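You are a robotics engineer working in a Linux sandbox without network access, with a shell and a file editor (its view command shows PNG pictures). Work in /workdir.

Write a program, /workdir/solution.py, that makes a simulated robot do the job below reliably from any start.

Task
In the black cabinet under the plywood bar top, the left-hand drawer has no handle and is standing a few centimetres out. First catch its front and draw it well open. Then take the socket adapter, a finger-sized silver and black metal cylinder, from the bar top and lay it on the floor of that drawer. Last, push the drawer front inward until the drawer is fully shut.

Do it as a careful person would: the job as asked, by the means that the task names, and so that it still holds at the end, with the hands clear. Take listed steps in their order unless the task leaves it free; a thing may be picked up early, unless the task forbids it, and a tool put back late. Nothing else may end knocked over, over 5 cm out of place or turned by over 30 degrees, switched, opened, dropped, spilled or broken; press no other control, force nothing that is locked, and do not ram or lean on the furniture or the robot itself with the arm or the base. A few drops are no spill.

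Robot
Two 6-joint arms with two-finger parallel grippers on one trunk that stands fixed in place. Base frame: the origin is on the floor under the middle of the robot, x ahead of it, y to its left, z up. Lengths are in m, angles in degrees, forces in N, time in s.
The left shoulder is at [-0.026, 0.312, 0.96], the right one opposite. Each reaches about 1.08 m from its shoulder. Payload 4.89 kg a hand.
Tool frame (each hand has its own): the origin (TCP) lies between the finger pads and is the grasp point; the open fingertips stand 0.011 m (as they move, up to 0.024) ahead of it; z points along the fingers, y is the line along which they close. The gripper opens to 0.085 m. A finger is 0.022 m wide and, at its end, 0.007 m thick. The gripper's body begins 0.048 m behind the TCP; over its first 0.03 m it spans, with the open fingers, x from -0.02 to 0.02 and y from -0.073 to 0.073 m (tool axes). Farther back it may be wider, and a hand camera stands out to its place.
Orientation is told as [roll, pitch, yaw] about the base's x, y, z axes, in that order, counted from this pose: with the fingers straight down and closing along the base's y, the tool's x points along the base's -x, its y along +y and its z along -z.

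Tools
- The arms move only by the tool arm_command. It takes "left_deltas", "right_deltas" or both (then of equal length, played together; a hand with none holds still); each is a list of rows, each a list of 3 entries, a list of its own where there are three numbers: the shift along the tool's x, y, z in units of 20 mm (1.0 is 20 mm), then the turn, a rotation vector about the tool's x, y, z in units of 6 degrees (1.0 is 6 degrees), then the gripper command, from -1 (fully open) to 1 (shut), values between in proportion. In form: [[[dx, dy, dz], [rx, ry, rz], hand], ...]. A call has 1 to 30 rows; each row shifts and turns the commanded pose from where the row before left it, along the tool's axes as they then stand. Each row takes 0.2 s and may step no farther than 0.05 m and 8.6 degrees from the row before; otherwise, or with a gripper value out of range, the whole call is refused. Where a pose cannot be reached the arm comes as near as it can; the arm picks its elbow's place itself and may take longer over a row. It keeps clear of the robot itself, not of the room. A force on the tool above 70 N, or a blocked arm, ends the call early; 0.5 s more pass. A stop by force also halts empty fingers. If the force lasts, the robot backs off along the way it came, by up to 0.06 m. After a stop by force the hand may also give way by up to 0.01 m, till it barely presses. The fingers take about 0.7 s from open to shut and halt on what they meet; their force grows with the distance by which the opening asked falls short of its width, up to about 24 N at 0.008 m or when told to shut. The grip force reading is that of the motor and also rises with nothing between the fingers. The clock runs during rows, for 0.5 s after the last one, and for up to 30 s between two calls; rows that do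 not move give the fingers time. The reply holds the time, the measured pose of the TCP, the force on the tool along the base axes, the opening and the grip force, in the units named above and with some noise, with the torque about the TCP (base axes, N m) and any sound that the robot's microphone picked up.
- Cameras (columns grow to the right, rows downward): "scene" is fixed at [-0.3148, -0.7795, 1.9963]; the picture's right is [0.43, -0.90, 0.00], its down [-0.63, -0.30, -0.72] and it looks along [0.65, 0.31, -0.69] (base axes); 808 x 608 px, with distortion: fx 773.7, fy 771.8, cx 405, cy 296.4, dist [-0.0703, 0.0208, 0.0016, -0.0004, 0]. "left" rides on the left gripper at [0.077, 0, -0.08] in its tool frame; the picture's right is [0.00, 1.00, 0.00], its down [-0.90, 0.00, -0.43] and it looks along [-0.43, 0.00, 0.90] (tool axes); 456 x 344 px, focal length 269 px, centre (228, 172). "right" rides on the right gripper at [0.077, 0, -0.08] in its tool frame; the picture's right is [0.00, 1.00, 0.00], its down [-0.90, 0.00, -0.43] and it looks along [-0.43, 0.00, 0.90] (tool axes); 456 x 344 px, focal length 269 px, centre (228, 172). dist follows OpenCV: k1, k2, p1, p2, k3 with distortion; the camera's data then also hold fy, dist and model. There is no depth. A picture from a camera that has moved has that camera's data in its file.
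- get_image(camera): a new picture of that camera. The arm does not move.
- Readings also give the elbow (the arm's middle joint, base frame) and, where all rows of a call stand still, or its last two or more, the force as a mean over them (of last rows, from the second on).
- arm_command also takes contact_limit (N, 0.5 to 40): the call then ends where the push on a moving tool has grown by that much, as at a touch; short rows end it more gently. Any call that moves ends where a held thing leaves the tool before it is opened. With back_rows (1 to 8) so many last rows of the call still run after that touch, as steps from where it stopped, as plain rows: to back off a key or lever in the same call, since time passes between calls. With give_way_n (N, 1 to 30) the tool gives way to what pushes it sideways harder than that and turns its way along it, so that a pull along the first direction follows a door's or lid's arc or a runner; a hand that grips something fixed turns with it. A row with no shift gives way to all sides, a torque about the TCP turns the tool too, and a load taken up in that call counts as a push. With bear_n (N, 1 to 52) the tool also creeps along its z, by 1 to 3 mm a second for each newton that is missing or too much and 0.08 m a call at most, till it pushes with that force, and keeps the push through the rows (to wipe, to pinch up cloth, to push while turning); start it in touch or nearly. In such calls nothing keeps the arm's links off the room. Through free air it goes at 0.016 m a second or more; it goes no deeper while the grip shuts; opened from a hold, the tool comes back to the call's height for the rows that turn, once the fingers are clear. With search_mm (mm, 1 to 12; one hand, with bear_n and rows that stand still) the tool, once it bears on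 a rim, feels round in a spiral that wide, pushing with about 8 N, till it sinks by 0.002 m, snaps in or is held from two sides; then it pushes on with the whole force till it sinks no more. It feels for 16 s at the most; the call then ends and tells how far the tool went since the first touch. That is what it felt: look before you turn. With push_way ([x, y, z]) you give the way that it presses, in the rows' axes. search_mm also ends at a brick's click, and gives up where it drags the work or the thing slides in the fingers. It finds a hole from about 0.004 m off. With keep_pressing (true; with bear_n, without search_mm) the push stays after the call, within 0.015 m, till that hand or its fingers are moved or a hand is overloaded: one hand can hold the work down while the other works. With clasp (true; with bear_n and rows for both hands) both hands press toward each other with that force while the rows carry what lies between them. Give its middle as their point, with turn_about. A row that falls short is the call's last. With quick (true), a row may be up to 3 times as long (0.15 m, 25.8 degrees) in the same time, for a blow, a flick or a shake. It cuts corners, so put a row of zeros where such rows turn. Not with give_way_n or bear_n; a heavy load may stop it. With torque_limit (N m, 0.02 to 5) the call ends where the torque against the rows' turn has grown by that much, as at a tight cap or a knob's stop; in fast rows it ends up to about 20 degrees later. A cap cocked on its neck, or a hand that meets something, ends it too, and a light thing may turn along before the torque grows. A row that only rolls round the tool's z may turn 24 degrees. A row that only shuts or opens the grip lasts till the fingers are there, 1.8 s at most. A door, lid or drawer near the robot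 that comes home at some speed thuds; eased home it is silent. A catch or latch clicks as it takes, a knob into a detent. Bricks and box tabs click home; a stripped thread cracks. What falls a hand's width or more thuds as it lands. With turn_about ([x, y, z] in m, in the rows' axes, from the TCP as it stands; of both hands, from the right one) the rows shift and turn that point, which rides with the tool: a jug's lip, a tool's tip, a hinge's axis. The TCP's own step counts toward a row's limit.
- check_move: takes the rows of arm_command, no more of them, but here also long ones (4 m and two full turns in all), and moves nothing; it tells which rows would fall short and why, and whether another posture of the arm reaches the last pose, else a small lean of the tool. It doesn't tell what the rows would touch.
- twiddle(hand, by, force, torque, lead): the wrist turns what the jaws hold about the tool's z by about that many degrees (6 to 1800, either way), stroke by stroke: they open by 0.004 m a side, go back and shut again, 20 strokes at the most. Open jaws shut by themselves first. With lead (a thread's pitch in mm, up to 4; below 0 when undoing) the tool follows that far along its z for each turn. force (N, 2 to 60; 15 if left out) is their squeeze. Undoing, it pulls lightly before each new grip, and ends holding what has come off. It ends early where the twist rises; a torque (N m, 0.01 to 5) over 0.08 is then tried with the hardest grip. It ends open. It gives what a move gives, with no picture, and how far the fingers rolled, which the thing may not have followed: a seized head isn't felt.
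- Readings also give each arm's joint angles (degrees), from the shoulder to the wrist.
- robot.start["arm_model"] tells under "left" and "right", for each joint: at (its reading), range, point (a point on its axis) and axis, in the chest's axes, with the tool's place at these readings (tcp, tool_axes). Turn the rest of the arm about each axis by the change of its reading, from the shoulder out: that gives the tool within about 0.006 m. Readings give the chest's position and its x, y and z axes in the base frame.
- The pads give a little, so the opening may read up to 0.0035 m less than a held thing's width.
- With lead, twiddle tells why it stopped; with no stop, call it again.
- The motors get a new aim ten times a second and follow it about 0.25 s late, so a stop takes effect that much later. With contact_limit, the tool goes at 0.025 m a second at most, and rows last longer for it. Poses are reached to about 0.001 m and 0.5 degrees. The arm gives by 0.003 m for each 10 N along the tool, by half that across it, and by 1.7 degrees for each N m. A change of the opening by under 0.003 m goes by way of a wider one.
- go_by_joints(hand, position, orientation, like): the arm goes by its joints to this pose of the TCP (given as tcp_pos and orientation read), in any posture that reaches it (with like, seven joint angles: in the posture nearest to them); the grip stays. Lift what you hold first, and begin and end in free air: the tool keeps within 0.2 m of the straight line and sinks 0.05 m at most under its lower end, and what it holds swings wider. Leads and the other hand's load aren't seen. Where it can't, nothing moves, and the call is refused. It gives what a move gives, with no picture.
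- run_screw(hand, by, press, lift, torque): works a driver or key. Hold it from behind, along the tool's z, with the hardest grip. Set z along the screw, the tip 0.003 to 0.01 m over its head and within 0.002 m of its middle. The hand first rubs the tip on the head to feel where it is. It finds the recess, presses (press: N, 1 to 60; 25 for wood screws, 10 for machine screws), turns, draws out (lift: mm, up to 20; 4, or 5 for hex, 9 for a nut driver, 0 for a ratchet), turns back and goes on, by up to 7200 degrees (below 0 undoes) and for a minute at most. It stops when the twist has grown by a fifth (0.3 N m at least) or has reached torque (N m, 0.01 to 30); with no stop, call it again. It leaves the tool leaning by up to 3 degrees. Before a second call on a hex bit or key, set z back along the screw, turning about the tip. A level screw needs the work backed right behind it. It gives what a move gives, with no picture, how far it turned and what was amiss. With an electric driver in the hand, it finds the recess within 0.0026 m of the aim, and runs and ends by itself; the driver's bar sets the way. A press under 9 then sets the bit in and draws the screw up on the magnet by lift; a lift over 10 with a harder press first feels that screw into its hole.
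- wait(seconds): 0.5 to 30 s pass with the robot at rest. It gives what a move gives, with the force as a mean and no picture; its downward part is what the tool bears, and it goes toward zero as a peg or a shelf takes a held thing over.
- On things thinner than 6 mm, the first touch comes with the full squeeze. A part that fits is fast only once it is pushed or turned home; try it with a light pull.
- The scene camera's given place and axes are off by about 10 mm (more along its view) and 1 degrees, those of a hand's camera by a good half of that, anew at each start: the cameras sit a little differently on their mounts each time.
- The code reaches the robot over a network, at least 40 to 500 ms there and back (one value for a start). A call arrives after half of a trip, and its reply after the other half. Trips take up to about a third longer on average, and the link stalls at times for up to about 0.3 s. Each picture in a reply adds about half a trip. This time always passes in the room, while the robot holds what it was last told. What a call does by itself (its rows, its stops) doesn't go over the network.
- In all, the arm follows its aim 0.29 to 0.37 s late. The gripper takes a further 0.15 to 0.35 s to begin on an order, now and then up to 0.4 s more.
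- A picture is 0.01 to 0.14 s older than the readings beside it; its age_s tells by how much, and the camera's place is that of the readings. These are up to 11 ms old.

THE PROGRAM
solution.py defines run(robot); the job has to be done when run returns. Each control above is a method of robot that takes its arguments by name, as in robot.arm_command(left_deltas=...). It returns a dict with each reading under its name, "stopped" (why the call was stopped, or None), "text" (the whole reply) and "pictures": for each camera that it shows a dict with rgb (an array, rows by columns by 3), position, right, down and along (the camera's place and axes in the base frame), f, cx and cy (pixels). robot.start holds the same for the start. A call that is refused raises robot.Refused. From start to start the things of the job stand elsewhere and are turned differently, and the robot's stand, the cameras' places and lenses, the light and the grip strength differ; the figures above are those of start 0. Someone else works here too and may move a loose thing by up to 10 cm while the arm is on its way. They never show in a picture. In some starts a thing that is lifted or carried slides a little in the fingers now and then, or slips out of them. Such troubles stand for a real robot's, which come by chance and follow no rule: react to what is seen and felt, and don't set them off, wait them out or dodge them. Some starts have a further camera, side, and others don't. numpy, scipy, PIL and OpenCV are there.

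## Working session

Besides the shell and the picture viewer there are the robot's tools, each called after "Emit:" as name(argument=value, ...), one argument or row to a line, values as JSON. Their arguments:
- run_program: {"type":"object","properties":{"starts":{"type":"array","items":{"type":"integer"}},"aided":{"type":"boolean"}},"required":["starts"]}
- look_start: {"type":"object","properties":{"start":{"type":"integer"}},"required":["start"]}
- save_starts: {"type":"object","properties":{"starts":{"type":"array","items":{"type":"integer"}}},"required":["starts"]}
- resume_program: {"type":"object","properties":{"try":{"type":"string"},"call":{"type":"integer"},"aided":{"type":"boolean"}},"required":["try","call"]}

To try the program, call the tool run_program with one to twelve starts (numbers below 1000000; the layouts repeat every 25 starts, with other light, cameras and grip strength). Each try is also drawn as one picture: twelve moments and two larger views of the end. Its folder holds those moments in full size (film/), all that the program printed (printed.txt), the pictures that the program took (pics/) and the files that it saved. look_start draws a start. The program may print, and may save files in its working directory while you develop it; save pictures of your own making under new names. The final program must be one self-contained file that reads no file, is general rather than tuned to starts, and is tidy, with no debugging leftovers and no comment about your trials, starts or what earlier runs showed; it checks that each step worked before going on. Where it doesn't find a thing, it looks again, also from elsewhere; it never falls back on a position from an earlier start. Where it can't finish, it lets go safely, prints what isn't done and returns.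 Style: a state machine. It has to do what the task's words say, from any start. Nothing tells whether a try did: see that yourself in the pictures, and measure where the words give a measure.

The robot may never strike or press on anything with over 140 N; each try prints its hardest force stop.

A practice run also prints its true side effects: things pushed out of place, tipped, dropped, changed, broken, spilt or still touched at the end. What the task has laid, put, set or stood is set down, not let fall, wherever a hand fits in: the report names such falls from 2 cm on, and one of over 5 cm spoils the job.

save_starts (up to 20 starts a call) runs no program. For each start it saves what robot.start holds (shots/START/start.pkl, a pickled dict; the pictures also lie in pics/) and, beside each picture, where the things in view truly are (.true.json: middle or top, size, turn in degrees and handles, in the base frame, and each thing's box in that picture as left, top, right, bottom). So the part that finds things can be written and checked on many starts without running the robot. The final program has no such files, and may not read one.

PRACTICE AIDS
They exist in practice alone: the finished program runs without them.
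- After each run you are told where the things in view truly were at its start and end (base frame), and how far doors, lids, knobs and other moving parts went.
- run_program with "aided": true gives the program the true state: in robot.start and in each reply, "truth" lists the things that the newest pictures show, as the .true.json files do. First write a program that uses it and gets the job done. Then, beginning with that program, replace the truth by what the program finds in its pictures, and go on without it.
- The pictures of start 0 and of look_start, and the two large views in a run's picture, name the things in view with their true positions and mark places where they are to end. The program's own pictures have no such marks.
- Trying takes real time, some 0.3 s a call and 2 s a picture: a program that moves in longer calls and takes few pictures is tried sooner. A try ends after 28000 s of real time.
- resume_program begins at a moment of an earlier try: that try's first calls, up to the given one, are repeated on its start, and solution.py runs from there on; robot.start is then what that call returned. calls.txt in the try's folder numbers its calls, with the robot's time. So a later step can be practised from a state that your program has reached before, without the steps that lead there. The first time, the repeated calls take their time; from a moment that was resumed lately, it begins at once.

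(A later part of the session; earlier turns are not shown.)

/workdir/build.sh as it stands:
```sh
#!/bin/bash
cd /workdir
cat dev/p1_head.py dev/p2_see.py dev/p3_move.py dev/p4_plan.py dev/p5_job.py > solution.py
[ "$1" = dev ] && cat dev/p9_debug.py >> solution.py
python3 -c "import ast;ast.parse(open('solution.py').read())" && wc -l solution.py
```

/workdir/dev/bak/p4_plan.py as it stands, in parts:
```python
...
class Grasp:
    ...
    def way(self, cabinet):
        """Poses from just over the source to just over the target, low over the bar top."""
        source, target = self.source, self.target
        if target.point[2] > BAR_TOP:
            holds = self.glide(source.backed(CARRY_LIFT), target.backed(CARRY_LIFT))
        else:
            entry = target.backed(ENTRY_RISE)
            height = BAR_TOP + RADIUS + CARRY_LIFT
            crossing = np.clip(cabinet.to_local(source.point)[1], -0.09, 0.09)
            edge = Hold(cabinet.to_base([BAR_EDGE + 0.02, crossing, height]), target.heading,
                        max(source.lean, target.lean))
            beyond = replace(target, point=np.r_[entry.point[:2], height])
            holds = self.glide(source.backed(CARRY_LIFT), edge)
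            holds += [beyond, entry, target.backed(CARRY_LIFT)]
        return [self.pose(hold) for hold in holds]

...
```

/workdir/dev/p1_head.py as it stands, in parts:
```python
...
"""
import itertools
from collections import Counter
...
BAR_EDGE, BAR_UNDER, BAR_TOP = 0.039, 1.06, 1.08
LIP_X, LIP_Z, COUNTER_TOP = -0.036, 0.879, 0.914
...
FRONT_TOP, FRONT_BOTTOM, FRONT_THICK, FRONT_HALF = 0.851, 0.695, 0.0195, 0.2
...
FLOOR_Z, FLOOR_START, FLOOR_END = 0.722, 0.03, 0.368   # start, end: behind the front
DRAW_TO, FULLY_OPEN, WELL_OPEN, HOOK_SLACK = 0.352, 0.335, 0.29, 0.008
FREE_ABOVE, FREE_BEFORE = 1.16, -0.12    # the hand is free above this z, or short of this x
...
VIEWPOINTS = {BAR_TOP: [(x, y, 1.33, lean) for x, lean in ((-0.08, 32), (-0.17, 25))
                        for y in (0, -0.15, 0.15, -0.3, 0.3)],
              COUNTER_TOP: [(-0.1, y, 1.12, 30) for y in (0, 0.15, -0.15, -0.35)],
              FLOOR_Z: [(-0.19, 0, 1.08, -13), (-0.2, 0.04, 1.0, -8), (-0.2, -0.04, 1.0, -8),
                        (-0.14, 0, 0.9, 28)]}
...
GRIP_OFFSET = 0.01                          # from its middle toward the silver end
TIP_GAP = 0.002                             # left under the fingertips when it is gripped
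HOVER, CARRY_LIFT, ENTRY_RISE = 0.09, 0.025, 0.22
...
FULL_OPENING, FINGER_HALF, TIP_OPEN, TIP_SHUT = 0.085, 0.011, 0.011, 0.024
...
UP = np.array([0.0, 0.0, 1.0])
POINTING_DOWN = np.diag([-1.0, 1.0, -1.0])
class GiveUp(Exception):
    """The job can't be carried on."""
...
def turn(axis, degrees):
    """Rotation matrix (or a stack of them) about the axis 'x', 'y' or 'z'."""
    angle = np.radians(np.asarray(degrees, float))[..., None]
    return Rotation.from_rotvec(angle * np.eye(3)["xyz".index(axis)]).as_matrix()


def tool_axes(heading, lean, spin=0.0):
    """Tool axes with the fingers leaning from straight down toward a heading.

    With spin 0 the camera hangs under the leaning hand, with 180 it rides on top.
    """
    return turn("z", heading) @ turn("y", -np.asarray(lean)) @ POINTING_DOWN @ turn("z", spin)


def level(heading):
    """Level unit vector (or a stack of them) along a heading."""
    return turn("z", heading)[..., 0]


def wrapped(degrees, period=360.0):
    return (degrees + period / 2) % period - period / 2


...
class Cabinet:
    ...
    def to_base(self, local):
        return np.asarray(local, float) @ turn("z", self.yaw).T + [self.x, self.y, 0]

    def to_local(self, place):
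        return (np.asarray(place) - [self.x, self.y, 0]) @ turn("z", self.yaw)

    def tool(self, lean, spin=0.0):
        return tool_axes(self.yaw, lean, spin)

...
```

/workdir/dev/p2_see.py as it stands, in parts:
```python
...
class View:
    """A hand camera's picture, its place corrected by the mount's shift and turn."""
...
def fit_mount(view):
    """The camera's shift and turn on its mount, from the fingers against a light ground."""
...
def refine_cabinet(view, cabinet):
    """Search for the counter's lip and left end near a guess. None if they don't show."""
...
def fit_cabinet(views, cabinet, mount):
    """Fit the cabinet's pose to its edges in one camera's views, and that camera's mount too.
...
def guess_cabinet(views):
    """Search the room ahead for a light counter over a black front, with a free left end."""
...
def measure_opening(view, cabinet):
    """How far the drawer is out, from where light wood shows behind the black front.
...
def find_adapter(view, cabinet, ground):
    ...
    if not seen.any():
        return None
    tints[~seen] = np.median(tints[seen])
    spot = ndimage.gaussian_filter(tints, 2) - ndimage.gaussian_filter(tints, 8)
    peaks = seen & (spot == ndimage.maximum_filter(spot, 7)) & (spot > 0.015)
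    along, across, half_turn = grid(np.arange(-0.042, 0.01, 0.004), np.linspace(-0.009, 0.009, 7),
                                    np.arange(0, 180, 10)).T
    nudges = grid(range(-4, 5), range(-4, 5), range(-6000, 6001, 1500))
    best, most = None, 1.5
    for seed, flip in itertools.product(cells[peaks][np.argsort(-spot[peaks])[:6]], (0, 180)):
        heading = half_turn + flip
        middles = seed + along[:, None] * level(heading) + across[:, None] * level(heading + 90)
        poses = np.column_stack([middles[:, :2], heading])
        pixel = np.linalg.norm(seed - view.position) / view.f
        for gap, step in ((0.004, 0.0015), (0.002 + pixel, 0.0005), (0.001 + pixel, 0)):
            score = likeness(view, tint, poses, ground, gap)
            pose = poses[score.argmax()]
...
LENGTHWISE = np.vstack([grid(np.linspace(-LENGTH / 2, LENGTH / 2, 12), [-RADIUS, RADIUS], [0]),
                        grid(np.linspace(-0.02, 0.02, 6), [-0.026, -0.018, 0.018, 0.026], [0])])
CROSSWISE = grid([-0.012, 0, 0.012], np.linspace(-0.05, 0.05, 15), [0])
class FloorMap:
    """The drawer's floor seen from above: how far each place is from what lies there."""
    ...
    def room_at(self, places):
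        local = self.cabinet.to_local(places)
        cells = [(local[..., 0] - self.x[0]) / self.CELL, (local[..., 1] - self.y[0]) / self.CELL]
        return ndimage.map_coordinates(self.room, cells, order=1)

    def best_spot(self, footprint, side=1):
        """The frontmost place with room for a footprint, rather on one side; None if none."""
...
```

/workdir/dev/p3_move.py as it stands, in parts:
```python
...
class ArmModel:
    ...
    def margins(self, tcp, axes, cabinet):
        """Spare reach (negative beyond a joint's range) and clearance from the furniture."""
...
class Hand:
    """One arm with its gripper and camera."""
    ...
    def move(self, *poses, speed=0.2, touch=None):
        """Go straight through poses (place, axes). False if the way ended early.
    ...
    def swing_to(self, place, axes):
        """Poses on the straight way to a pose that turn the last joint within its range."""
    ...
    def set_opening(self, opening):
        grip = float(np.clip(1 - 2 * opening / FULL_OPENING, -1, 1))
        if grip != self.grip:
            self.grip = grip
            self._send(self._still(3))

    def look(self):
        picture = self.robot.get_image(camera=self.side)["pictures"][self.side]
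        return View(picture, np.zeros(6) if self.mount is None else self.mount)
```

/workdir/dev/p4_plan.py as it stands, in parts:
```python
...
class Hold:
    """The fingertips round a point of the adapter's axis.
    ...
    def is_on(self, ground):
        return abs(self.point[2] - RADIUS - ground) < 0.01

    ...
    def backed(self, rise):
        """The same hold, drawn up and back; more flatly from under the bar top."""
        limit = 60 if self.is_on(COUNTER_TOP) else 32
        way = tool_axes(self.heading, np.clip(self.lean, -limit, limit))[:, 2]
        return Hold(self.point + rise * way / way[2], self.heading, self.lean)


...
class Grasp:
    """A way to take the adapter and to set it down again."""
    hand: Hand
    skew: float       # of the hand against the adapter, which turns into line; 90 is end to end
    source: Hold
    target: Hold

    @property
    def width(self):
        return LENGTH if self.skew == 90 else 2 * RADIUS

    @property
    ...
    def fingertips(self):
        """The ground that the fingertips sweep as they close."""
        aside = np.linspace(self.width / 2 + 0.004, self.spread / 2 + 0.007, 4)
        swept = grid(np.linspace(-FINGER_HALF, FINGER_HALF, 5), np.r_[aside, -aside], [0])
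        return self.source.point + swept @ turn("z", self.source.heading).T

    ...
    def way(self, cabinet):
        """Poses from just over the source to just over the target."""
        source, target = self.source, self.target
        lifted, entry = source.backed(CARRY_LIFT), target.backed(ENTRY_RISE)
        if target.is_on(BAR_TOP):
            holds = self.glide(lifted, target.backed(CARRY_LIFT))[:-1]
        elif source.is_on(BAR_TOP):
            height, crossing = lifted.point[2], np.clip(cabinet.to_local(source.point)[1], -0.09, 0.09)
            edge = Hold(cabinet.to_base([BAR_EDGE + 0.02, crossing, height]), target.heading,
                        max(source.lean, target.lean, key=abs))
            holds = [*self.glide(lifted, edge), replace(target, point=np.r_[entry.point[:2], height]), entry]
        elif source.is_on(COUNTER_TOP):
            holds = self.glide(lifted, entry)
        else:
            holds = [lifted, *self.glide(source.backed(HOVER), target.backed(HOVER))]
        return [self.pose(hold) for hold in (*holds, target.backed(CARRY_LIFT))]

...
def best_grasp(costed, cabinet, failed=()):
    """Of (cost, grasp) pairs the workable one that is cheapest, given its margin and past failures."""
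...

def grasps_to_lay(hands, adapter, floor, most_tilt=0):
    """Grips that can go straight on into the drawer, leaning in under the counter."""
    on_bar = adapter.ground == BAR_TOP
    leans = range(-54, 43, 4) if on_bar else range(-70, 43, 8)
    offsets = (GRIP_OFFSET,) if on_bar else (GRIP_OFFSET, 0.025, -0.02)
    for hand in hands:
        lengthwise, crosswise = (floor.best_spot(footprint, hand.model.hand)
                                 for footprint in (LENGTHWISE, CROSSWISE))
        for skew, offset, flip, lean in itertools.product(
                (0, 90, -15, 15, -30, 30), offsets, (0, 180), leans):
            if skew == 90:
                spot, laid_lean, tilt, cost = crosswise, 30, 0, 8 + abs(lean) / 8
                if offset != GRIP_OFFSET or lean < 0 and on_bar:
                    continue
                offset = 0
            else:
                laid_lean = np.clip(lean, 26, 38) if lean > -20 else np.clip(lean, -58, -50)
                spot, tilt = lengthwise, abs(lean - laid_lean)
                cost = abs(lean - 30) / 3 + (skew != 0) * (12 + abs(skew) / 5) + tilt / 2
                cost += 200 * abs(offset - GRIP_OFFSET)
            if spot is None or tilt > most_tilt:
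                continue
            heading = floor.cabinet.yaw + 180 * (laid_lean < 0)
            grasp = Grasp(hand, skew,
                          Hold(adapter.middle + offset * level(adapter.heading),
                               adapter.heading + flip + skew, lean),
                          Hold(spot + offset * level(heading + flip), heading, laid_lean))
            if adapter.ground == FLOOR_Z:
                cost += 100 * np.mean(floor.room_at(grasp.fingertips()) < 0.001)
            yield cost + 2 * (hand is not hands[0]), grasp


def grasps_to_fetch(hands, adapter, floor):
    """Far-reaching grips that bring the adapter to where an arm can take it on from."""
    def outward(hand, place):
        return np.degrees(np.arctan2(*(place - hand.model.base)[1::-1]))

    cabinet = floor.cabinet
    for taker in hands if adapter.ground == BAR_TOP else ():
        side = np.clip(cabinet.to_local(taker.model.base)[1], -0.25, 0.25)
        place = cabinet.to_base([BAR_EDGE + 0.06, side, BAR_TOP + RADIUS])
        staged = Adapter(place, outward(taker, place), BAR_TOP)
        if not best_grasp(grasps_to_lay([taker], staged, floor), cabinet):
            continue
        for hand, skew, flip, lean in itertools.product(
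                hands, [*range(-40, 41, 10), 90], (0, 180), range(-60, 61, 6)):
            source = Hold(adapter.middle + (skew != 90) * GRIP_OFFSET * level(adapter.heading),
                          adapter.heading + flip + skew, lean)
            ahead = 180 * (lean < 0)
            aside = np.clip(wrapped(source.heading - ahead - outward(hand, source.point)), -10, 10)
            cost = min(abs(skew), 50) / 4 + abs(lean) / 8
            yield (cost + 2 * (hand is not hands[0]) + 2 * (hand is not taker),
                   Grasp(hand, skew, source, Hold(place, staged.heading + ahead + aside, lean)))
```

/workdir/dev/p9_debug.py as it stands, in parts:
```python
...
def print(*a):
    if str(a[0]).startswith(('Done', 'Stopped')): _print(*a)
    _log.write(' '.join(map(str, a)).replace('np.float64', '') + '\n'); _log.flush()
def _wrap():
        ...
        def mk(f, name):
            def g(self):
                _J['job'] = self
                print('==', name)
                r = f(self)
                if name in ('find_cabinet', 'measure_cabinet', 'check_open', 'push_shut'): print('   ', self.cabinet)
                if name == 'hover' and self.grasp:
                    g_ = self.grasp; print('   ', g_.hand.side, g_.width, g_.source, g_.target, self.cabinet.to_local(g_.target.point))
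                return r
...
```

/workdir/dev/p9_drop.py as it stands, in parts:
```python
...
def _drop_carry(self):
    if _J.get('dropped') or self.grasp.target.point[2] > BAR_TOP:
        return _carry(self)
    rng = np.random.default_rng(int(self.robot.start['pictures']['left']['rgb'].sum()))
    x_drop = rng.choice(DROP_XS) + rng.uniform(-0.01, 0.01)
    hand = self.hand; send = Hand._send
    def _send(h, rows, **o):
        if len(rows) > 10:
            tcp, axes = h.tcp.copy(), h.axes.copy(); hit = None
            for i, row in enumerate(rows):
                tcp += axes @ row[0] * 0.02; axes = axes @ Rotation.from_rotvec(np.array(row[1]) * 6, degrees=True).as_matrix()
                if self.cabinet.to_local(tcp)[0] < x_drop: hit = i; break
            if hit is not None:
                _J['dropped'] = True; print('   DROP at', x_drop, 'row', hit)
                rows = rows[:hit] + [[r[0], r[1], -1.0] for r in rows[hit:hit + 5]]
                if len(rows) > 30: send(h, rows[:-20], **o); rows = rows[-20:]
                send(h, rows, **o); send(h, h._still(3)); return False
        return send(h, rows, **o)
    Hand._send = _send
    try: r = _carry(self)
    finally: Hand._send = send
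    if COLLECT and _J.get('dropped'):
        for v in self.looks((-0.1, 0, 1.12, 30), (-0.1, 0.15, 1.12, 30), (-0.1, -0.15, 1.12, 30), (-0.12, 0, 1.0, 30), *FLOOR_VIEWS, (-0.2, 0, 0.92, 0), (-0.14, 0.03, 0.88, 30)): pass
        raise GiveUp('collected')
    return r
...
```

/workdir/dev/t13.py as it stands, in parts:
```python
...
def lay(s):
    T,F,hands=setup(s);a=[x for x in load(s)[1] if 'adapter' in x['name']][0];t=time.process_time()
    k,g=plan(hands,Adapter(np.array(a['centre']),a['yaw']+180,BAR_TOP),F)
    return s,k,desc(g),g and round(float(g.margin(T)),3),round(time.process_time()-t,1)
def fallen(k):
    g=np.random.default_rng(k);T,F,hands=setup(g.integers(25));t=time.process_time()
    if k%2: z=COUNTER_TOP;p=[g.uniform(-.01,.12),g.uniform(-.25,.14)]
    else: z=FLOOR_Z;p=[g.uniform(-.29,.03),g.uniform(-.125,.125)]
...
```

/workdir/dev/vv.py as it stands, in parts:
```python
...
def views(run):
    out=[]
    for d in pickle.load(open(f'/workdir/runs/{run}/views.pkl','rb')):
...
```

```bash
cd /workdir && python3 - <<'E'
import re
p='dev/p4_plan.py';s=open(p).read()
old=s[s.index('def grasps_to_lay'):s.index('def grasps_to_fetch')]
new='''def grasps_to_lay(hands, adapter, floor, most_tilt=0):
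    """Grips that can go straight on into the drawer, leaning in under the counter."""
    on_bar = adapter.ground == BAR_TOP
    leans = range(2, 43, 4) if on_bar else range(-70, 43, 8)
    offsets = (GRIP_OFFSET,) if on_bar else (GRIP_OFFSET, 0.025, -0.02)
    grips = [(END_TO_END, 0), *itertools.product((0, -15, 15, -30, 30), offsets)]
    yaw = floor.cabinet.yaw
    for hand in hands:
        lengthwise, crosswise = (floor.best_spot(footprint, hand.model.hand)
                                 for footprint in (LENGTHWISE, CROSSWISE))
        for (skew, offset), flip, lean in itertools.product(grips, (0, 180), leans):
            if skew == END_TO_END:
                spot, laid_lean, tilt, cost = crosswise, 30, 0, 8 + abs(lean) / 8
            else:
                spot, laid_lean = lengthwise, np.clip(lean, 26, 38)
                tilt = abs(lean - laid_lean)
                cost = (abs(lean - 30) / 3 + tilt / 2 + (skew != 0) * (12 + abs(skew) / 5)
                        + 200 * abs(offset - GRIP_OFFSET))
            if spot is None or tilt > most_tilt:
                continue
            grasp = Grasp(hand, skew,
                          Hold(adapter.middle + offset * level(adapter.heading),
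                               adapter.heading + flip + skew, lean),
                          Hold(spot + offset * level(yaw + flip), yaw, laid_lean))
            if adapter.ground == FLOOR_Z:
                cost += 100 * np.mean(floor.room_at(grasp.fingertips()) < 0.001)
            yield cost + 2 * (hand is not hands[0]), grasp


'''
s=s.replace(old,new)
s=s.replace("max(source.lean, target.lean, key=abs)","max(source.lean, target.lean)")
s=s.replace("    skew: float       # of the hand against the adapter, which turns into line; 90 is end to end","    skew: float       # of the hand against the adapter, which turns into line; or END_TO_END")
s=s.replace("self.skew == 90","self.skew == END_TO_END").replace("[*range(-40, 41, 10), 90]","[*range(-40, 41, 10), END_TO_END]")
s=s.replace("""            source = Hold(adapter.middle + (skew != 90) * GRIP_OFFSET * level(adapter.heading),
""","""            offset = 0 if skew == END_TO_END else GRIP_OFFSET
            source = Hold(adapter.middle + offset * level(adapter.heading),
""")
s=s.rstrip('\n')+'''


def plan_grasp(hands, adapter, floor, failed):
    """Lay the adapter level if that can be done, else fetch it nearer, else lay it end first."""
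    for costed in (grasps_to_lay(hands, adapter, floor), grasps_to_fetch(hands, adapter, floor),
                   grasps_to_lay(hands, adapter, floor, most_tilt=26)):
        grasp = best_grasp(costed, floor.cabinet, failed)
        if grasp:
            return grasp
    return None


'''
s=s.lstrip('\n')
open(p,'w').write(s)
p='dev/p3_move.py';s=open(p).read();open(p,'w').write(s.rstrip('\n')+'\n\n\n')
p='dev/p2_see.py';s=open(p).read().replace('None, 1.5','None, 1.55');open(p,'w').write(s.rstrip('\n')+'\n\n\n')
p='dev/p1_head.py';s=open(p).read()
s=s.replace("TIP_GAP = 0.002 ","END_TO_END = 90                             # the hand's skew for a grip on its two ends\nTIP_GAP = 0.002 ")
open(p,'w').write(s)
E
head -3 dev/p2_see.py; tail -5 dev/p1_head.py; head -3 dev/p3_move.py
cat > dev/p5_job.py <<'E'
# ---------------------------------------------------------------- the job

class Job:
    """The state machine. Each state is a method that gives the next state's name."""

    VISITS = {"find_cabinet": 4, "measure_cabinet": 4, "draw_open": 5, "check_open": 5,
              "map_floor": 12, "find_adapter": 30, "hover": 40, "grip": 24, "carry": 24,
              "put_back": 24, "set_down": 24, "check_drawer": 6, "push_shut": 4, "clear_away": 1}

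    def __init__(self, robot):
        self.hands = [Hand(robot, "left"), Hand(robot, "right")]
        self.views = [View(robot.start["pictures"][hand.side], np.zeros(6)) for hand in self.hands]
        self.visits = Counter()
        self.to_do = ["draw the drawer open", "lay the adapter in it", "push the drawer shut"]
        self.cabinet = self.floor = self.adapter = self.grasp = None
        self.failed = []
        self.holding = False

    def run(self):
        state = "find_cabinet"
        while state:
            self.visits[state] += 1
            if self.visits[state] > self.VISITS[state]:
                raise GiveUp(f"step '{state}' did not succeed")
            state = getattr(self, state)()

    def stand_down(self):
        """Set down what is held, and get clear."""
        if self.holding and self.put_back() == "set_down":
            self.set_down()
        if self.cabinet:
            self.park()

    # -- helpers

    @property
    def hand(self):
        return self.hands[0]

    @property
    def nearer_hand(self):
        return min(self.hands, key=lambda hand: np.hypot(*self.cabinet.to_local(hand.model.base)[:2]))

    def use(self, hand, calibrated=True):
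        """Make a hand the working one, with the other out of its way."""
        other = self.hands[1 - self.hands.index(hand)]
        self.hands = [other, hand]
        self.park()
        self.hands = [hand, other]
        if calibrated and hand.mount is None:
            self.calibrate()

    def park(self):
        if not self.hand.parked:
            self.travel(np.array([0.3, 0.5 * self.hand.model.hand, 1.3]), POINTING_DOWN)
            self.hand.parked = True

    def travel(self, place, axes):
        """Go through free air, round the bar's edge where the straight way isn't free."""
        hand = self.hand
        ends = self.cabinet.to_local([hand.tcp, place]) if self.cabinet else None
        if ends is not None and ends[:, 2].min() < FREE_ABOVE and ends[:, 0].max() > FREE_BEFORE:
            low = ends[:, 2].argmin()
            corner = [min(ends[low, 0], FREE_BEFORE), ends[low, 1], FREE_ABOVE]
            hand.move(*hand.swing_to(self.cabinet.to_base(corner), (hand.axes, axes)[low]))
        return hand.move(*hand.swing_to(place, axes))

    def can_reach(self, place, axes):
        spare, clearance = self.hand.model.margins(place, axes, self.cabinet)
        return spare.min() > 0.005 and clearance.min() > 0.005

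    def looks(self, *viewpoints):
        """Pictures from viewpoints (x, y, z, lean), cabinet frame, skipping those out of reach."""
        for *local, lean in viewpoints:
            pose = self.cabinet.to_base(local), self.cabinet.tool(lean)
            if self.can_reach(*pose) and self.travel(*pose):
                yield self.hand.look()

    def seek(self, ground, viewpoints):
        """The adapter, if it shows on a surface from one of the viewpoints."""
        found = (find_adapter(view, self.cabinet, ground) for view in self.looks(*viewpoints))
        return next(filter(None, found), None)

    def calibrate(self):
        """Find the camera's mount from the fingers over the light bar top. Gives that view."""
        y = np.clip(self.cabinet.to_local(self.hand.model.base)[1], -0.2, 0.2)
        for view in self.looks(*[(-0.06, y + dy, 1.2, lean) for lean in (20, 30)
                                 for dy in (0, -0.1, 0.1)], (-0.15, y, 1.22, 30)):
            self.hand.mount = fit_mount(view)
            if self.hand.mount is not None:
                return view
        raise GiveUp(f"the {self.hand.side} camera doesn't show its fingers")

    def take_aim(self):
        """Correct the grasp by a new picture. Gives a state to go back to if that won't do."""
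        before, source = self.adapter, self.grasp.source
        seen = find_adapter(self.hand.look(), self.cabinet, before.ground)
        if not seen:
            self.failed.append(self.grasp)
            return "find_adapter"
        self.adapter, twist = seen, wrapped(seen.heading - before.heading)
        if np.linalg.norm(seen.middle - before.middle) > 0.012 or abs(twist) > 8:
            return "hover"
        source.point = seen.middle + turn("z", twist) @ (source.point - before.middle)
        source.heading += twist
        return None

    def has_adapter(self):
        self.holding = abs(self.hand.opening - self.grasp.width) < 0.008
        return self.holding

    def withdraw(self, rise):
        """Back out along the fingers, and open them."""
        hand = self.hand
        way = hand.axes[:, 2]
        hand.move((hand.tcp + rise * way / way[2], hand.axes), speed=0.1)
        hand.set_opening(FULL_OPENING)

    # -- states

    def find_cabinet(self):
        """Place the cabinet roughly, from the first pictures or else from a look round."""
        if self.visits["find_cabinet"] > 1:
            self.cabinet = None
            place = np.array([0.3, 0.1 * self.visits["find_cabinet"] * self.hand.model.hand, 1.3])
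            for heading in (45, 0, -45):
                self.travel(place, tool_axes(heading, 25))
                self.views.append(self.hand.look())
        self.cabinet = guess_cabinet(self.views[-5:])
        return "measure_cabinet" if self.cabinet else "find_cabinet"

    def measure_cabinet(self):
        """Measure the cabinet and the drawer's opening with the nearer hand's camera."""
        self.use(self.nearer_hand, calibrated=False)
        over_bar = self.calibrate()
        wide = next(self.looks((-0.32, 0.05, 1.22, 28)), None)
        self.views += [wide] if wide else []
        guess, before = guess_cabinet(self.views[-5:]), self.cabinet
        if not guess or not wide:
            return "find_cabinet"
        self.cabinet = guess
        if np.hypot(guess.x - before.x, guess.y - before.y) > 0.08:
            return "measure_cabinet"
        self.cabinet = refine_cabinet(wide, guess) or guess
        for near in self.looks((-0.14, 0, 1.05, 5), (-0.2, 0.04, 1.1, 5)):
            cabinet, mount = fit_cabinet([over_bar, wide, near], self.cabinet, self.hand.mount)
            opening = cabinet and measure_opening(near, cabinet)
            if opening:
                self.cabinet, self.hand.mount = replace(cabinet, opening=opening), mount
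                return "draw_open"
        return "find_cabinet"

    def draw_open(self):
        """Put one open finger behind the drawer's front and pull, righting the hand on the way."""
        hand, cabinet = self.hand, self.cabinet
        inward = level(cabinet.yaw)

        def hook(opening, slack):
            axes = cabinet.tool(np.interp(opening, [0.1, 0.3], [30, 0]), 90 * hand.model.hand)
            along = axes[:, 2]
            behind = np.cross(along, level(cabinet.yaw + 90))
            edge = cabinet.to_base([-opening, 0, FRONT_TOP])
            return edge + (slack - FULL_OPENING / 2) * behind + (0.012 - TIP_OPEN) * along, axes

        hooked, axes = hook(cabinet.opening, HOOK_SLACK)
        self.travel(hooked - 0.15 * axes[:, 2], axes)
        hand.move((hooked - 0.05 * axes[:, 2], axes), speed=0.1)
        if hand.move((hooked, axes), touch=4):
            stations = [at for at in (0.1, 0.3) if at > cabinet.opening] + [DRAW_TO]
            hand.move(*[hook(at, 0) for at in stations], touch=15)
            hand.move((hand.tcp + HOOK_SLACK * inward, hand.axes), speed=0.02)
        cabinet.opening += max((hooked - hand.tcp) @ inward, 0)
        self.withdraw(0.13)
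        return "check_open"

    def check_open(self):
        """See how far the drawer has come."""
        for expected in (self.cabinet.opening, 0.2, 0.06):
            view = next(self.looks((0.03 - expected, 0, 1.17, 0)), None)
            opening = view and measure_opening(view, self.cabinet)
            if opening:
                self.cabinet.opening = opening
                if opening < (FULLY_OPEN if self.visits["draw_open"] < 3 else WELL_OPEN):
                    return "draw_open"
                self.to_do.remove("draw the drawer open")
                return "map_floor"
        raise GiveUp("the drawer's front is not to be seen")

    def map_floor(self):
        """Find free floor in the drawer."""
        self.use(self.nearer_hand)
        for view in self.looks(*VIEWPOINTS[FLOOR_Z]):
            self.floor = FloorMap(view, self.cabinet)
            if self.floor.best_spot(LENGTHWISE) is not None:
                return "hover" if self.adapter else "find_adapter"
        raise GiveUp("there is no room on the drawer's floor")

    def find_adapter(self):
        """Look along the bar top from where the hand is, and where the adapter may have fallen."""
        grounds = (BAR_TOP, FLOOR_Z, COUNTER_TOP) if self.grasp else (BAR_TOP,)
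        aside = np.clip(self.cabinet.to_local(self.hand.tcp)[1], -0.25, 0.25)
        for hand, part, ground in itertools.product(self.hands, (slice(3), slice(3, None)), grounds):
            self.use(hand)
            shift = [0, aside if ground == BAR_TOP else 0, 0, 0]
            self.adapter = self.seek(ground, np.add(VIEWPOINTS[ground][part], shift))
            if self.adapter:
                return "hover" if ground == BAR_TOP else "map_floor"
        raise GiveUp("the adapter is not to be found")

    def hover(self):
        """Choose a grasp, go over the adapter, and see that it still lies there."""
        self.grasp = grasp = plan_grasp(self.hands, self.adapter, self.floor, self.failed)
        if not grasp and self.adapter.ground == FLOOR_Z:
            print("The adapter fell into the drawer and can't be taken up to be laid afresh.")
            return "push_shut"
        if not grasp:
            raise GiveUp("the adapter is out of reach")
        self.use(grasp.hand)
        self.travel(*grasp.pose(grasp.source.backed(HOVER)))
        return self.take_aim() or "grip"

    def grip(self):
        """Take a last look, go down round the adapter, and shut the fingers on it."""
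        hand, grasp = self.hand, self.grasp
        hand.move(grasp.pose(grasp.source.backed(0.04)), speed=0.08)
        again = self.take_aim()
        if again:
            self.withdraw(HOVER - 0.04)
            return again
        opening = FULL_OPENING if grasp.source.is_on(BAR_TOP) else grasp.spread
        hand.set_opening(opening)
        hand.move(grasp.pose(grasp.source.backed(0.025)), speed=0.03)
        place, axes = grasp.pose(grasp.source)
        hand.move((place, axes), speed=0.015, touch=4)
        if np.linalg.norm(hand.tcp - place) < 0.005:
            hand.set_opening(0)
            if self.has_adapter():
                return "carry"
            hand.set_opening(opening)
        self.failed.append(grasp)
        self.withdraw(HOVER)
        return "hover"

    def carry(self):
        """Lift the adapter and take it to just over its target."""
        hand, way = self.hand, self.grasp.way(self.cabinet)
        arrived = hand.move(way[0], speed=0.05) and self.has_adapter() and hand.move(*way[1:], speed=0.12)
        if self.has_adapter():
            return "set_down" if arrived else "put_back"
        self.withdraw(HOVER)
        return "find_adapter"

    def put_back(self):
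        """The way is blocked: take the adapter back to where it lay."""
        hand, grasp = self.hand, self.grasp
        way = grasp.way(self.cabinet)
        reached = np.argmin([np.linalg.norm(place - hand.tcp) for place, _ in way])
        hand.move(*way[max(reached - 1, 0)::-1], speed=0.08)
        self.failed.append(grasp)
        grasp.target = grasp.source
        if self.has_adapter():
            return "set_down"
        self.withdraw(HOVER)
        return "find_adapter"

    def set_down(self):
        """Lower the adapter till it is borne, and let go."""
        hand, grasp = self.hand, self.grasp
        place, axes = grasp.pose(grasp.target)
        hand.move((place - TIP_GAP * UP, axes), speed=0.012, touch=3)
        hand.set_opening(min(grasp.width + 0.018, FULL_OPENING))
        self.holding = False
        in_drawer = grasp.target.is_on(FLOOR_Z)
        self.withdraw(ENTRY_RISE if in_drawer else HOVER)
        return "check_drawer" if in_drawer else "find_adapter"

    def check_drawer(self):
        """See that the adapter lies on the drawer's floor, and not on what else is there."""
        self.adapter = self.seek(FLOOR_Z, VIEWPOINTS[FLOOR_Z])
        if not self.adapter:
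            return "find_adapter"
        if self.floor.room_at(self.adapter.middle[None])[0] < 0.004 and self.visits["check_drawer"] < 3:
            return "map_floor"
        self.to_do.remove("lay the adapter in it")
        return "push_shut"

    def push_shut(self):
        """Push the front in with the shut fingertips, easing it home."""
        hand, cabinet = self.hand, self.cabinet
        inward = level(cabinet.yaw)

        def tips_at(x, lean=32):
            slope = np.radians(lean)
            ahead = TIP_SHUT * np.sin(slope) + FINGER_HALF * np.cos(slope)
            return cabinet.to_base([x - FRONT_THICK - ahead, 0, FRONT_TOP - 0.011]), cabinet.tool(lean)

        lean = np.interp(cabinet.opening, [0.1, DRAW_TO], [32, 8])
        place, axes = tips_at(-cabinet.opening - 0.02, lean)
        self.travel(place + 0.13 * UP - 0.03 * inward * (lean > 20), axes)
        hand.set_opening(0)
        stopped = (hand.move((place + 0.05 * UP, axes), speed=0.1)
                   and hand.move((place, axes), touch=5)
                   and hand.move(tips_at(-min(cabinet.opening, 0.1)), tips_at(-0.015), touch=15)
                   and not hand.move(tips_at(0.016), speed=0.006, touch=10))
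        left = (tips_at(0)[0] - hand.tcp) @ inward
        home = stopped and left < 0.008
        cabinet.opening = 0.0 if home else float(np.clip(left, 0, cabinet.opening))
        hand.move((hand.tcp - 0.03 * inward, hand.axes), speed=0.05)
        self.withdraw(0.13)
        if not home:
            return "push_shut"
        self.to_do.remove("push the drawer shut")
        return "clear_away"

    def clear_away(self):
        self.park()


def run(robot):
    job = Job(robot)
    try:
        job.run()
    except (GiveUp, robot.Refused) as trouble:
        print(f"Stopped: {trouble}.")
        with contextlib.suppress(robot.Refused):
            job.stand_down()
    if job.to_do:
        print(f"Not done: {', '.join(job.to_do)}.")
    else:
        print("Done: the adapter lies in the drawer, and the drawer is shut.")
E
sed -i 's/^import itertools/import contextlib\nimport itertools/' dev/p1_head.py
sed -i "s/startswith(('Done', 'Stopped'))/startswith(('Done', 'Stopped', 'Not done', 'The adapter'))/; s/g_.hand.side, g_.width,/g_.hand.side, g_.skew,/" dev/p9_debug.py
sed -i 's/\*FLOOR_VIEWS/*VIEWPOINTS[FLOOR_Z]/' dev/p9_drop.py
./build.sh dev && python3 dev/t13.py lf
```

```text
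# ---------------------------------------------------------------- seeing

class View:
        local = self.to_local(places)[..., None, :]
        outside = np.maximum(np.maximum(boxes[:, 0] - local, local - boxes[:, 1]), 0)
        return np.linalg.norm(outside, axis=-1).min(-1)


# ---------------------------------------------------------------- moving

class ArmModel:
1152 solution.py
0 lay r skew 0 lean 30>30 0.014 0.1
1 lay l skew 90 lean 34>30 0.019 0.3
2 lay r skew 0 lean 38>38 0.011 0.2
3 lay l skew 90 lean 26>30 0.02 0.3
4 fetch l skew -20 lean 54>54 0.018 2.5
5 lay r skew 0 lean 30>30 0.014 0.2
6 lay r skew 90 lean 34>30 0.014 0.3
7 lay l skew 0 lean 38>38 0.011 0.2
8 lay r skew 0 lean 38>38 0.011 0.2
9 lay l skew 90 lean 38>30 0.012 0.3
10 fetch l skew 0 lean 42>42 0.012 1.6
11 lay l skew 0 lean 30>30 0.016 0.1
12 lay l skew 90 lean 38>30 0.012 0.4
13 lay l skew 0 lean 38>38 0.011 0.2
14 lay r skew 90 lean 38>30 0.014 0.3
15 lay r skew 0 lean 34>34 0.014 0.2
16 lay l skew 0 lean 34>34 0.016 0.2
17 lay r skew 90 lean 42>30 0.005 0.4
18 fetch l skew 90 lean -48>-48 0.016 6.3
19 lay l skew 90 lean 42>30 0.005 0.4
20 lay r skew 90 lean 30>30 0.02 0.3
21 lay l skew 90 lean 34>30 0.017 0.3
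22 lay l skew 90 lean 26>30 0.018 0.3
23 fetch r skew 30 lean 42>42 0.008 5.4
24 lay r skew 90 lean 34>30 0.02 0.3
Counter({(0.722, 'lay'): 50, (0.914, 'lay'): 44, (0.914, 'none'): 11, (0.722, 'none'): 6, (0.914, 'tilt'): 5, (0.722, 'tilt'): 4}) 2.8
Counter({'34': 40, '30': 32, '26': 22, None: 17, '38': 9})
0.722 [-0.02, -0.11] -75 | 0.722 [-0.01, 0.11] -18 | 0.722 [0.01, -0.08] 65 | 0.722 [0.01, -0.06] 78 | 0.722 [0.03, -0.05] -76 | 0.722 [0.03, 0.05] 80 | 0.914 [0.09, -0.2] -62 | 0.914 [0.1, -0.16] 83 | 0.914 [0.1, -0.12] 16 | 0.914 [0.1, -0.05] -77 | 0.914 [0.1, 0.04] -61 | 0.914 [0.1, 0.07] -86 | 0.914 [0.11, -0.19] -18 | 0.914 [0.11, 0.05] 81 | 0.914 [0.11, 0.07] -75 | 0.914 [0.12, -0.21] 2 | 0.914 [0.12, -0.17] 2 | 
```

```bash
cd /workdir && ./build.sh dev; cat dev/p9_drop.py >> solution.py; echo "DROP_XS=[0.06,0.05,0.04,0.03,0.01,-0.03,-0.08]; COLLECT=False" >> solution.py
```

```text
1152 solution.py
```

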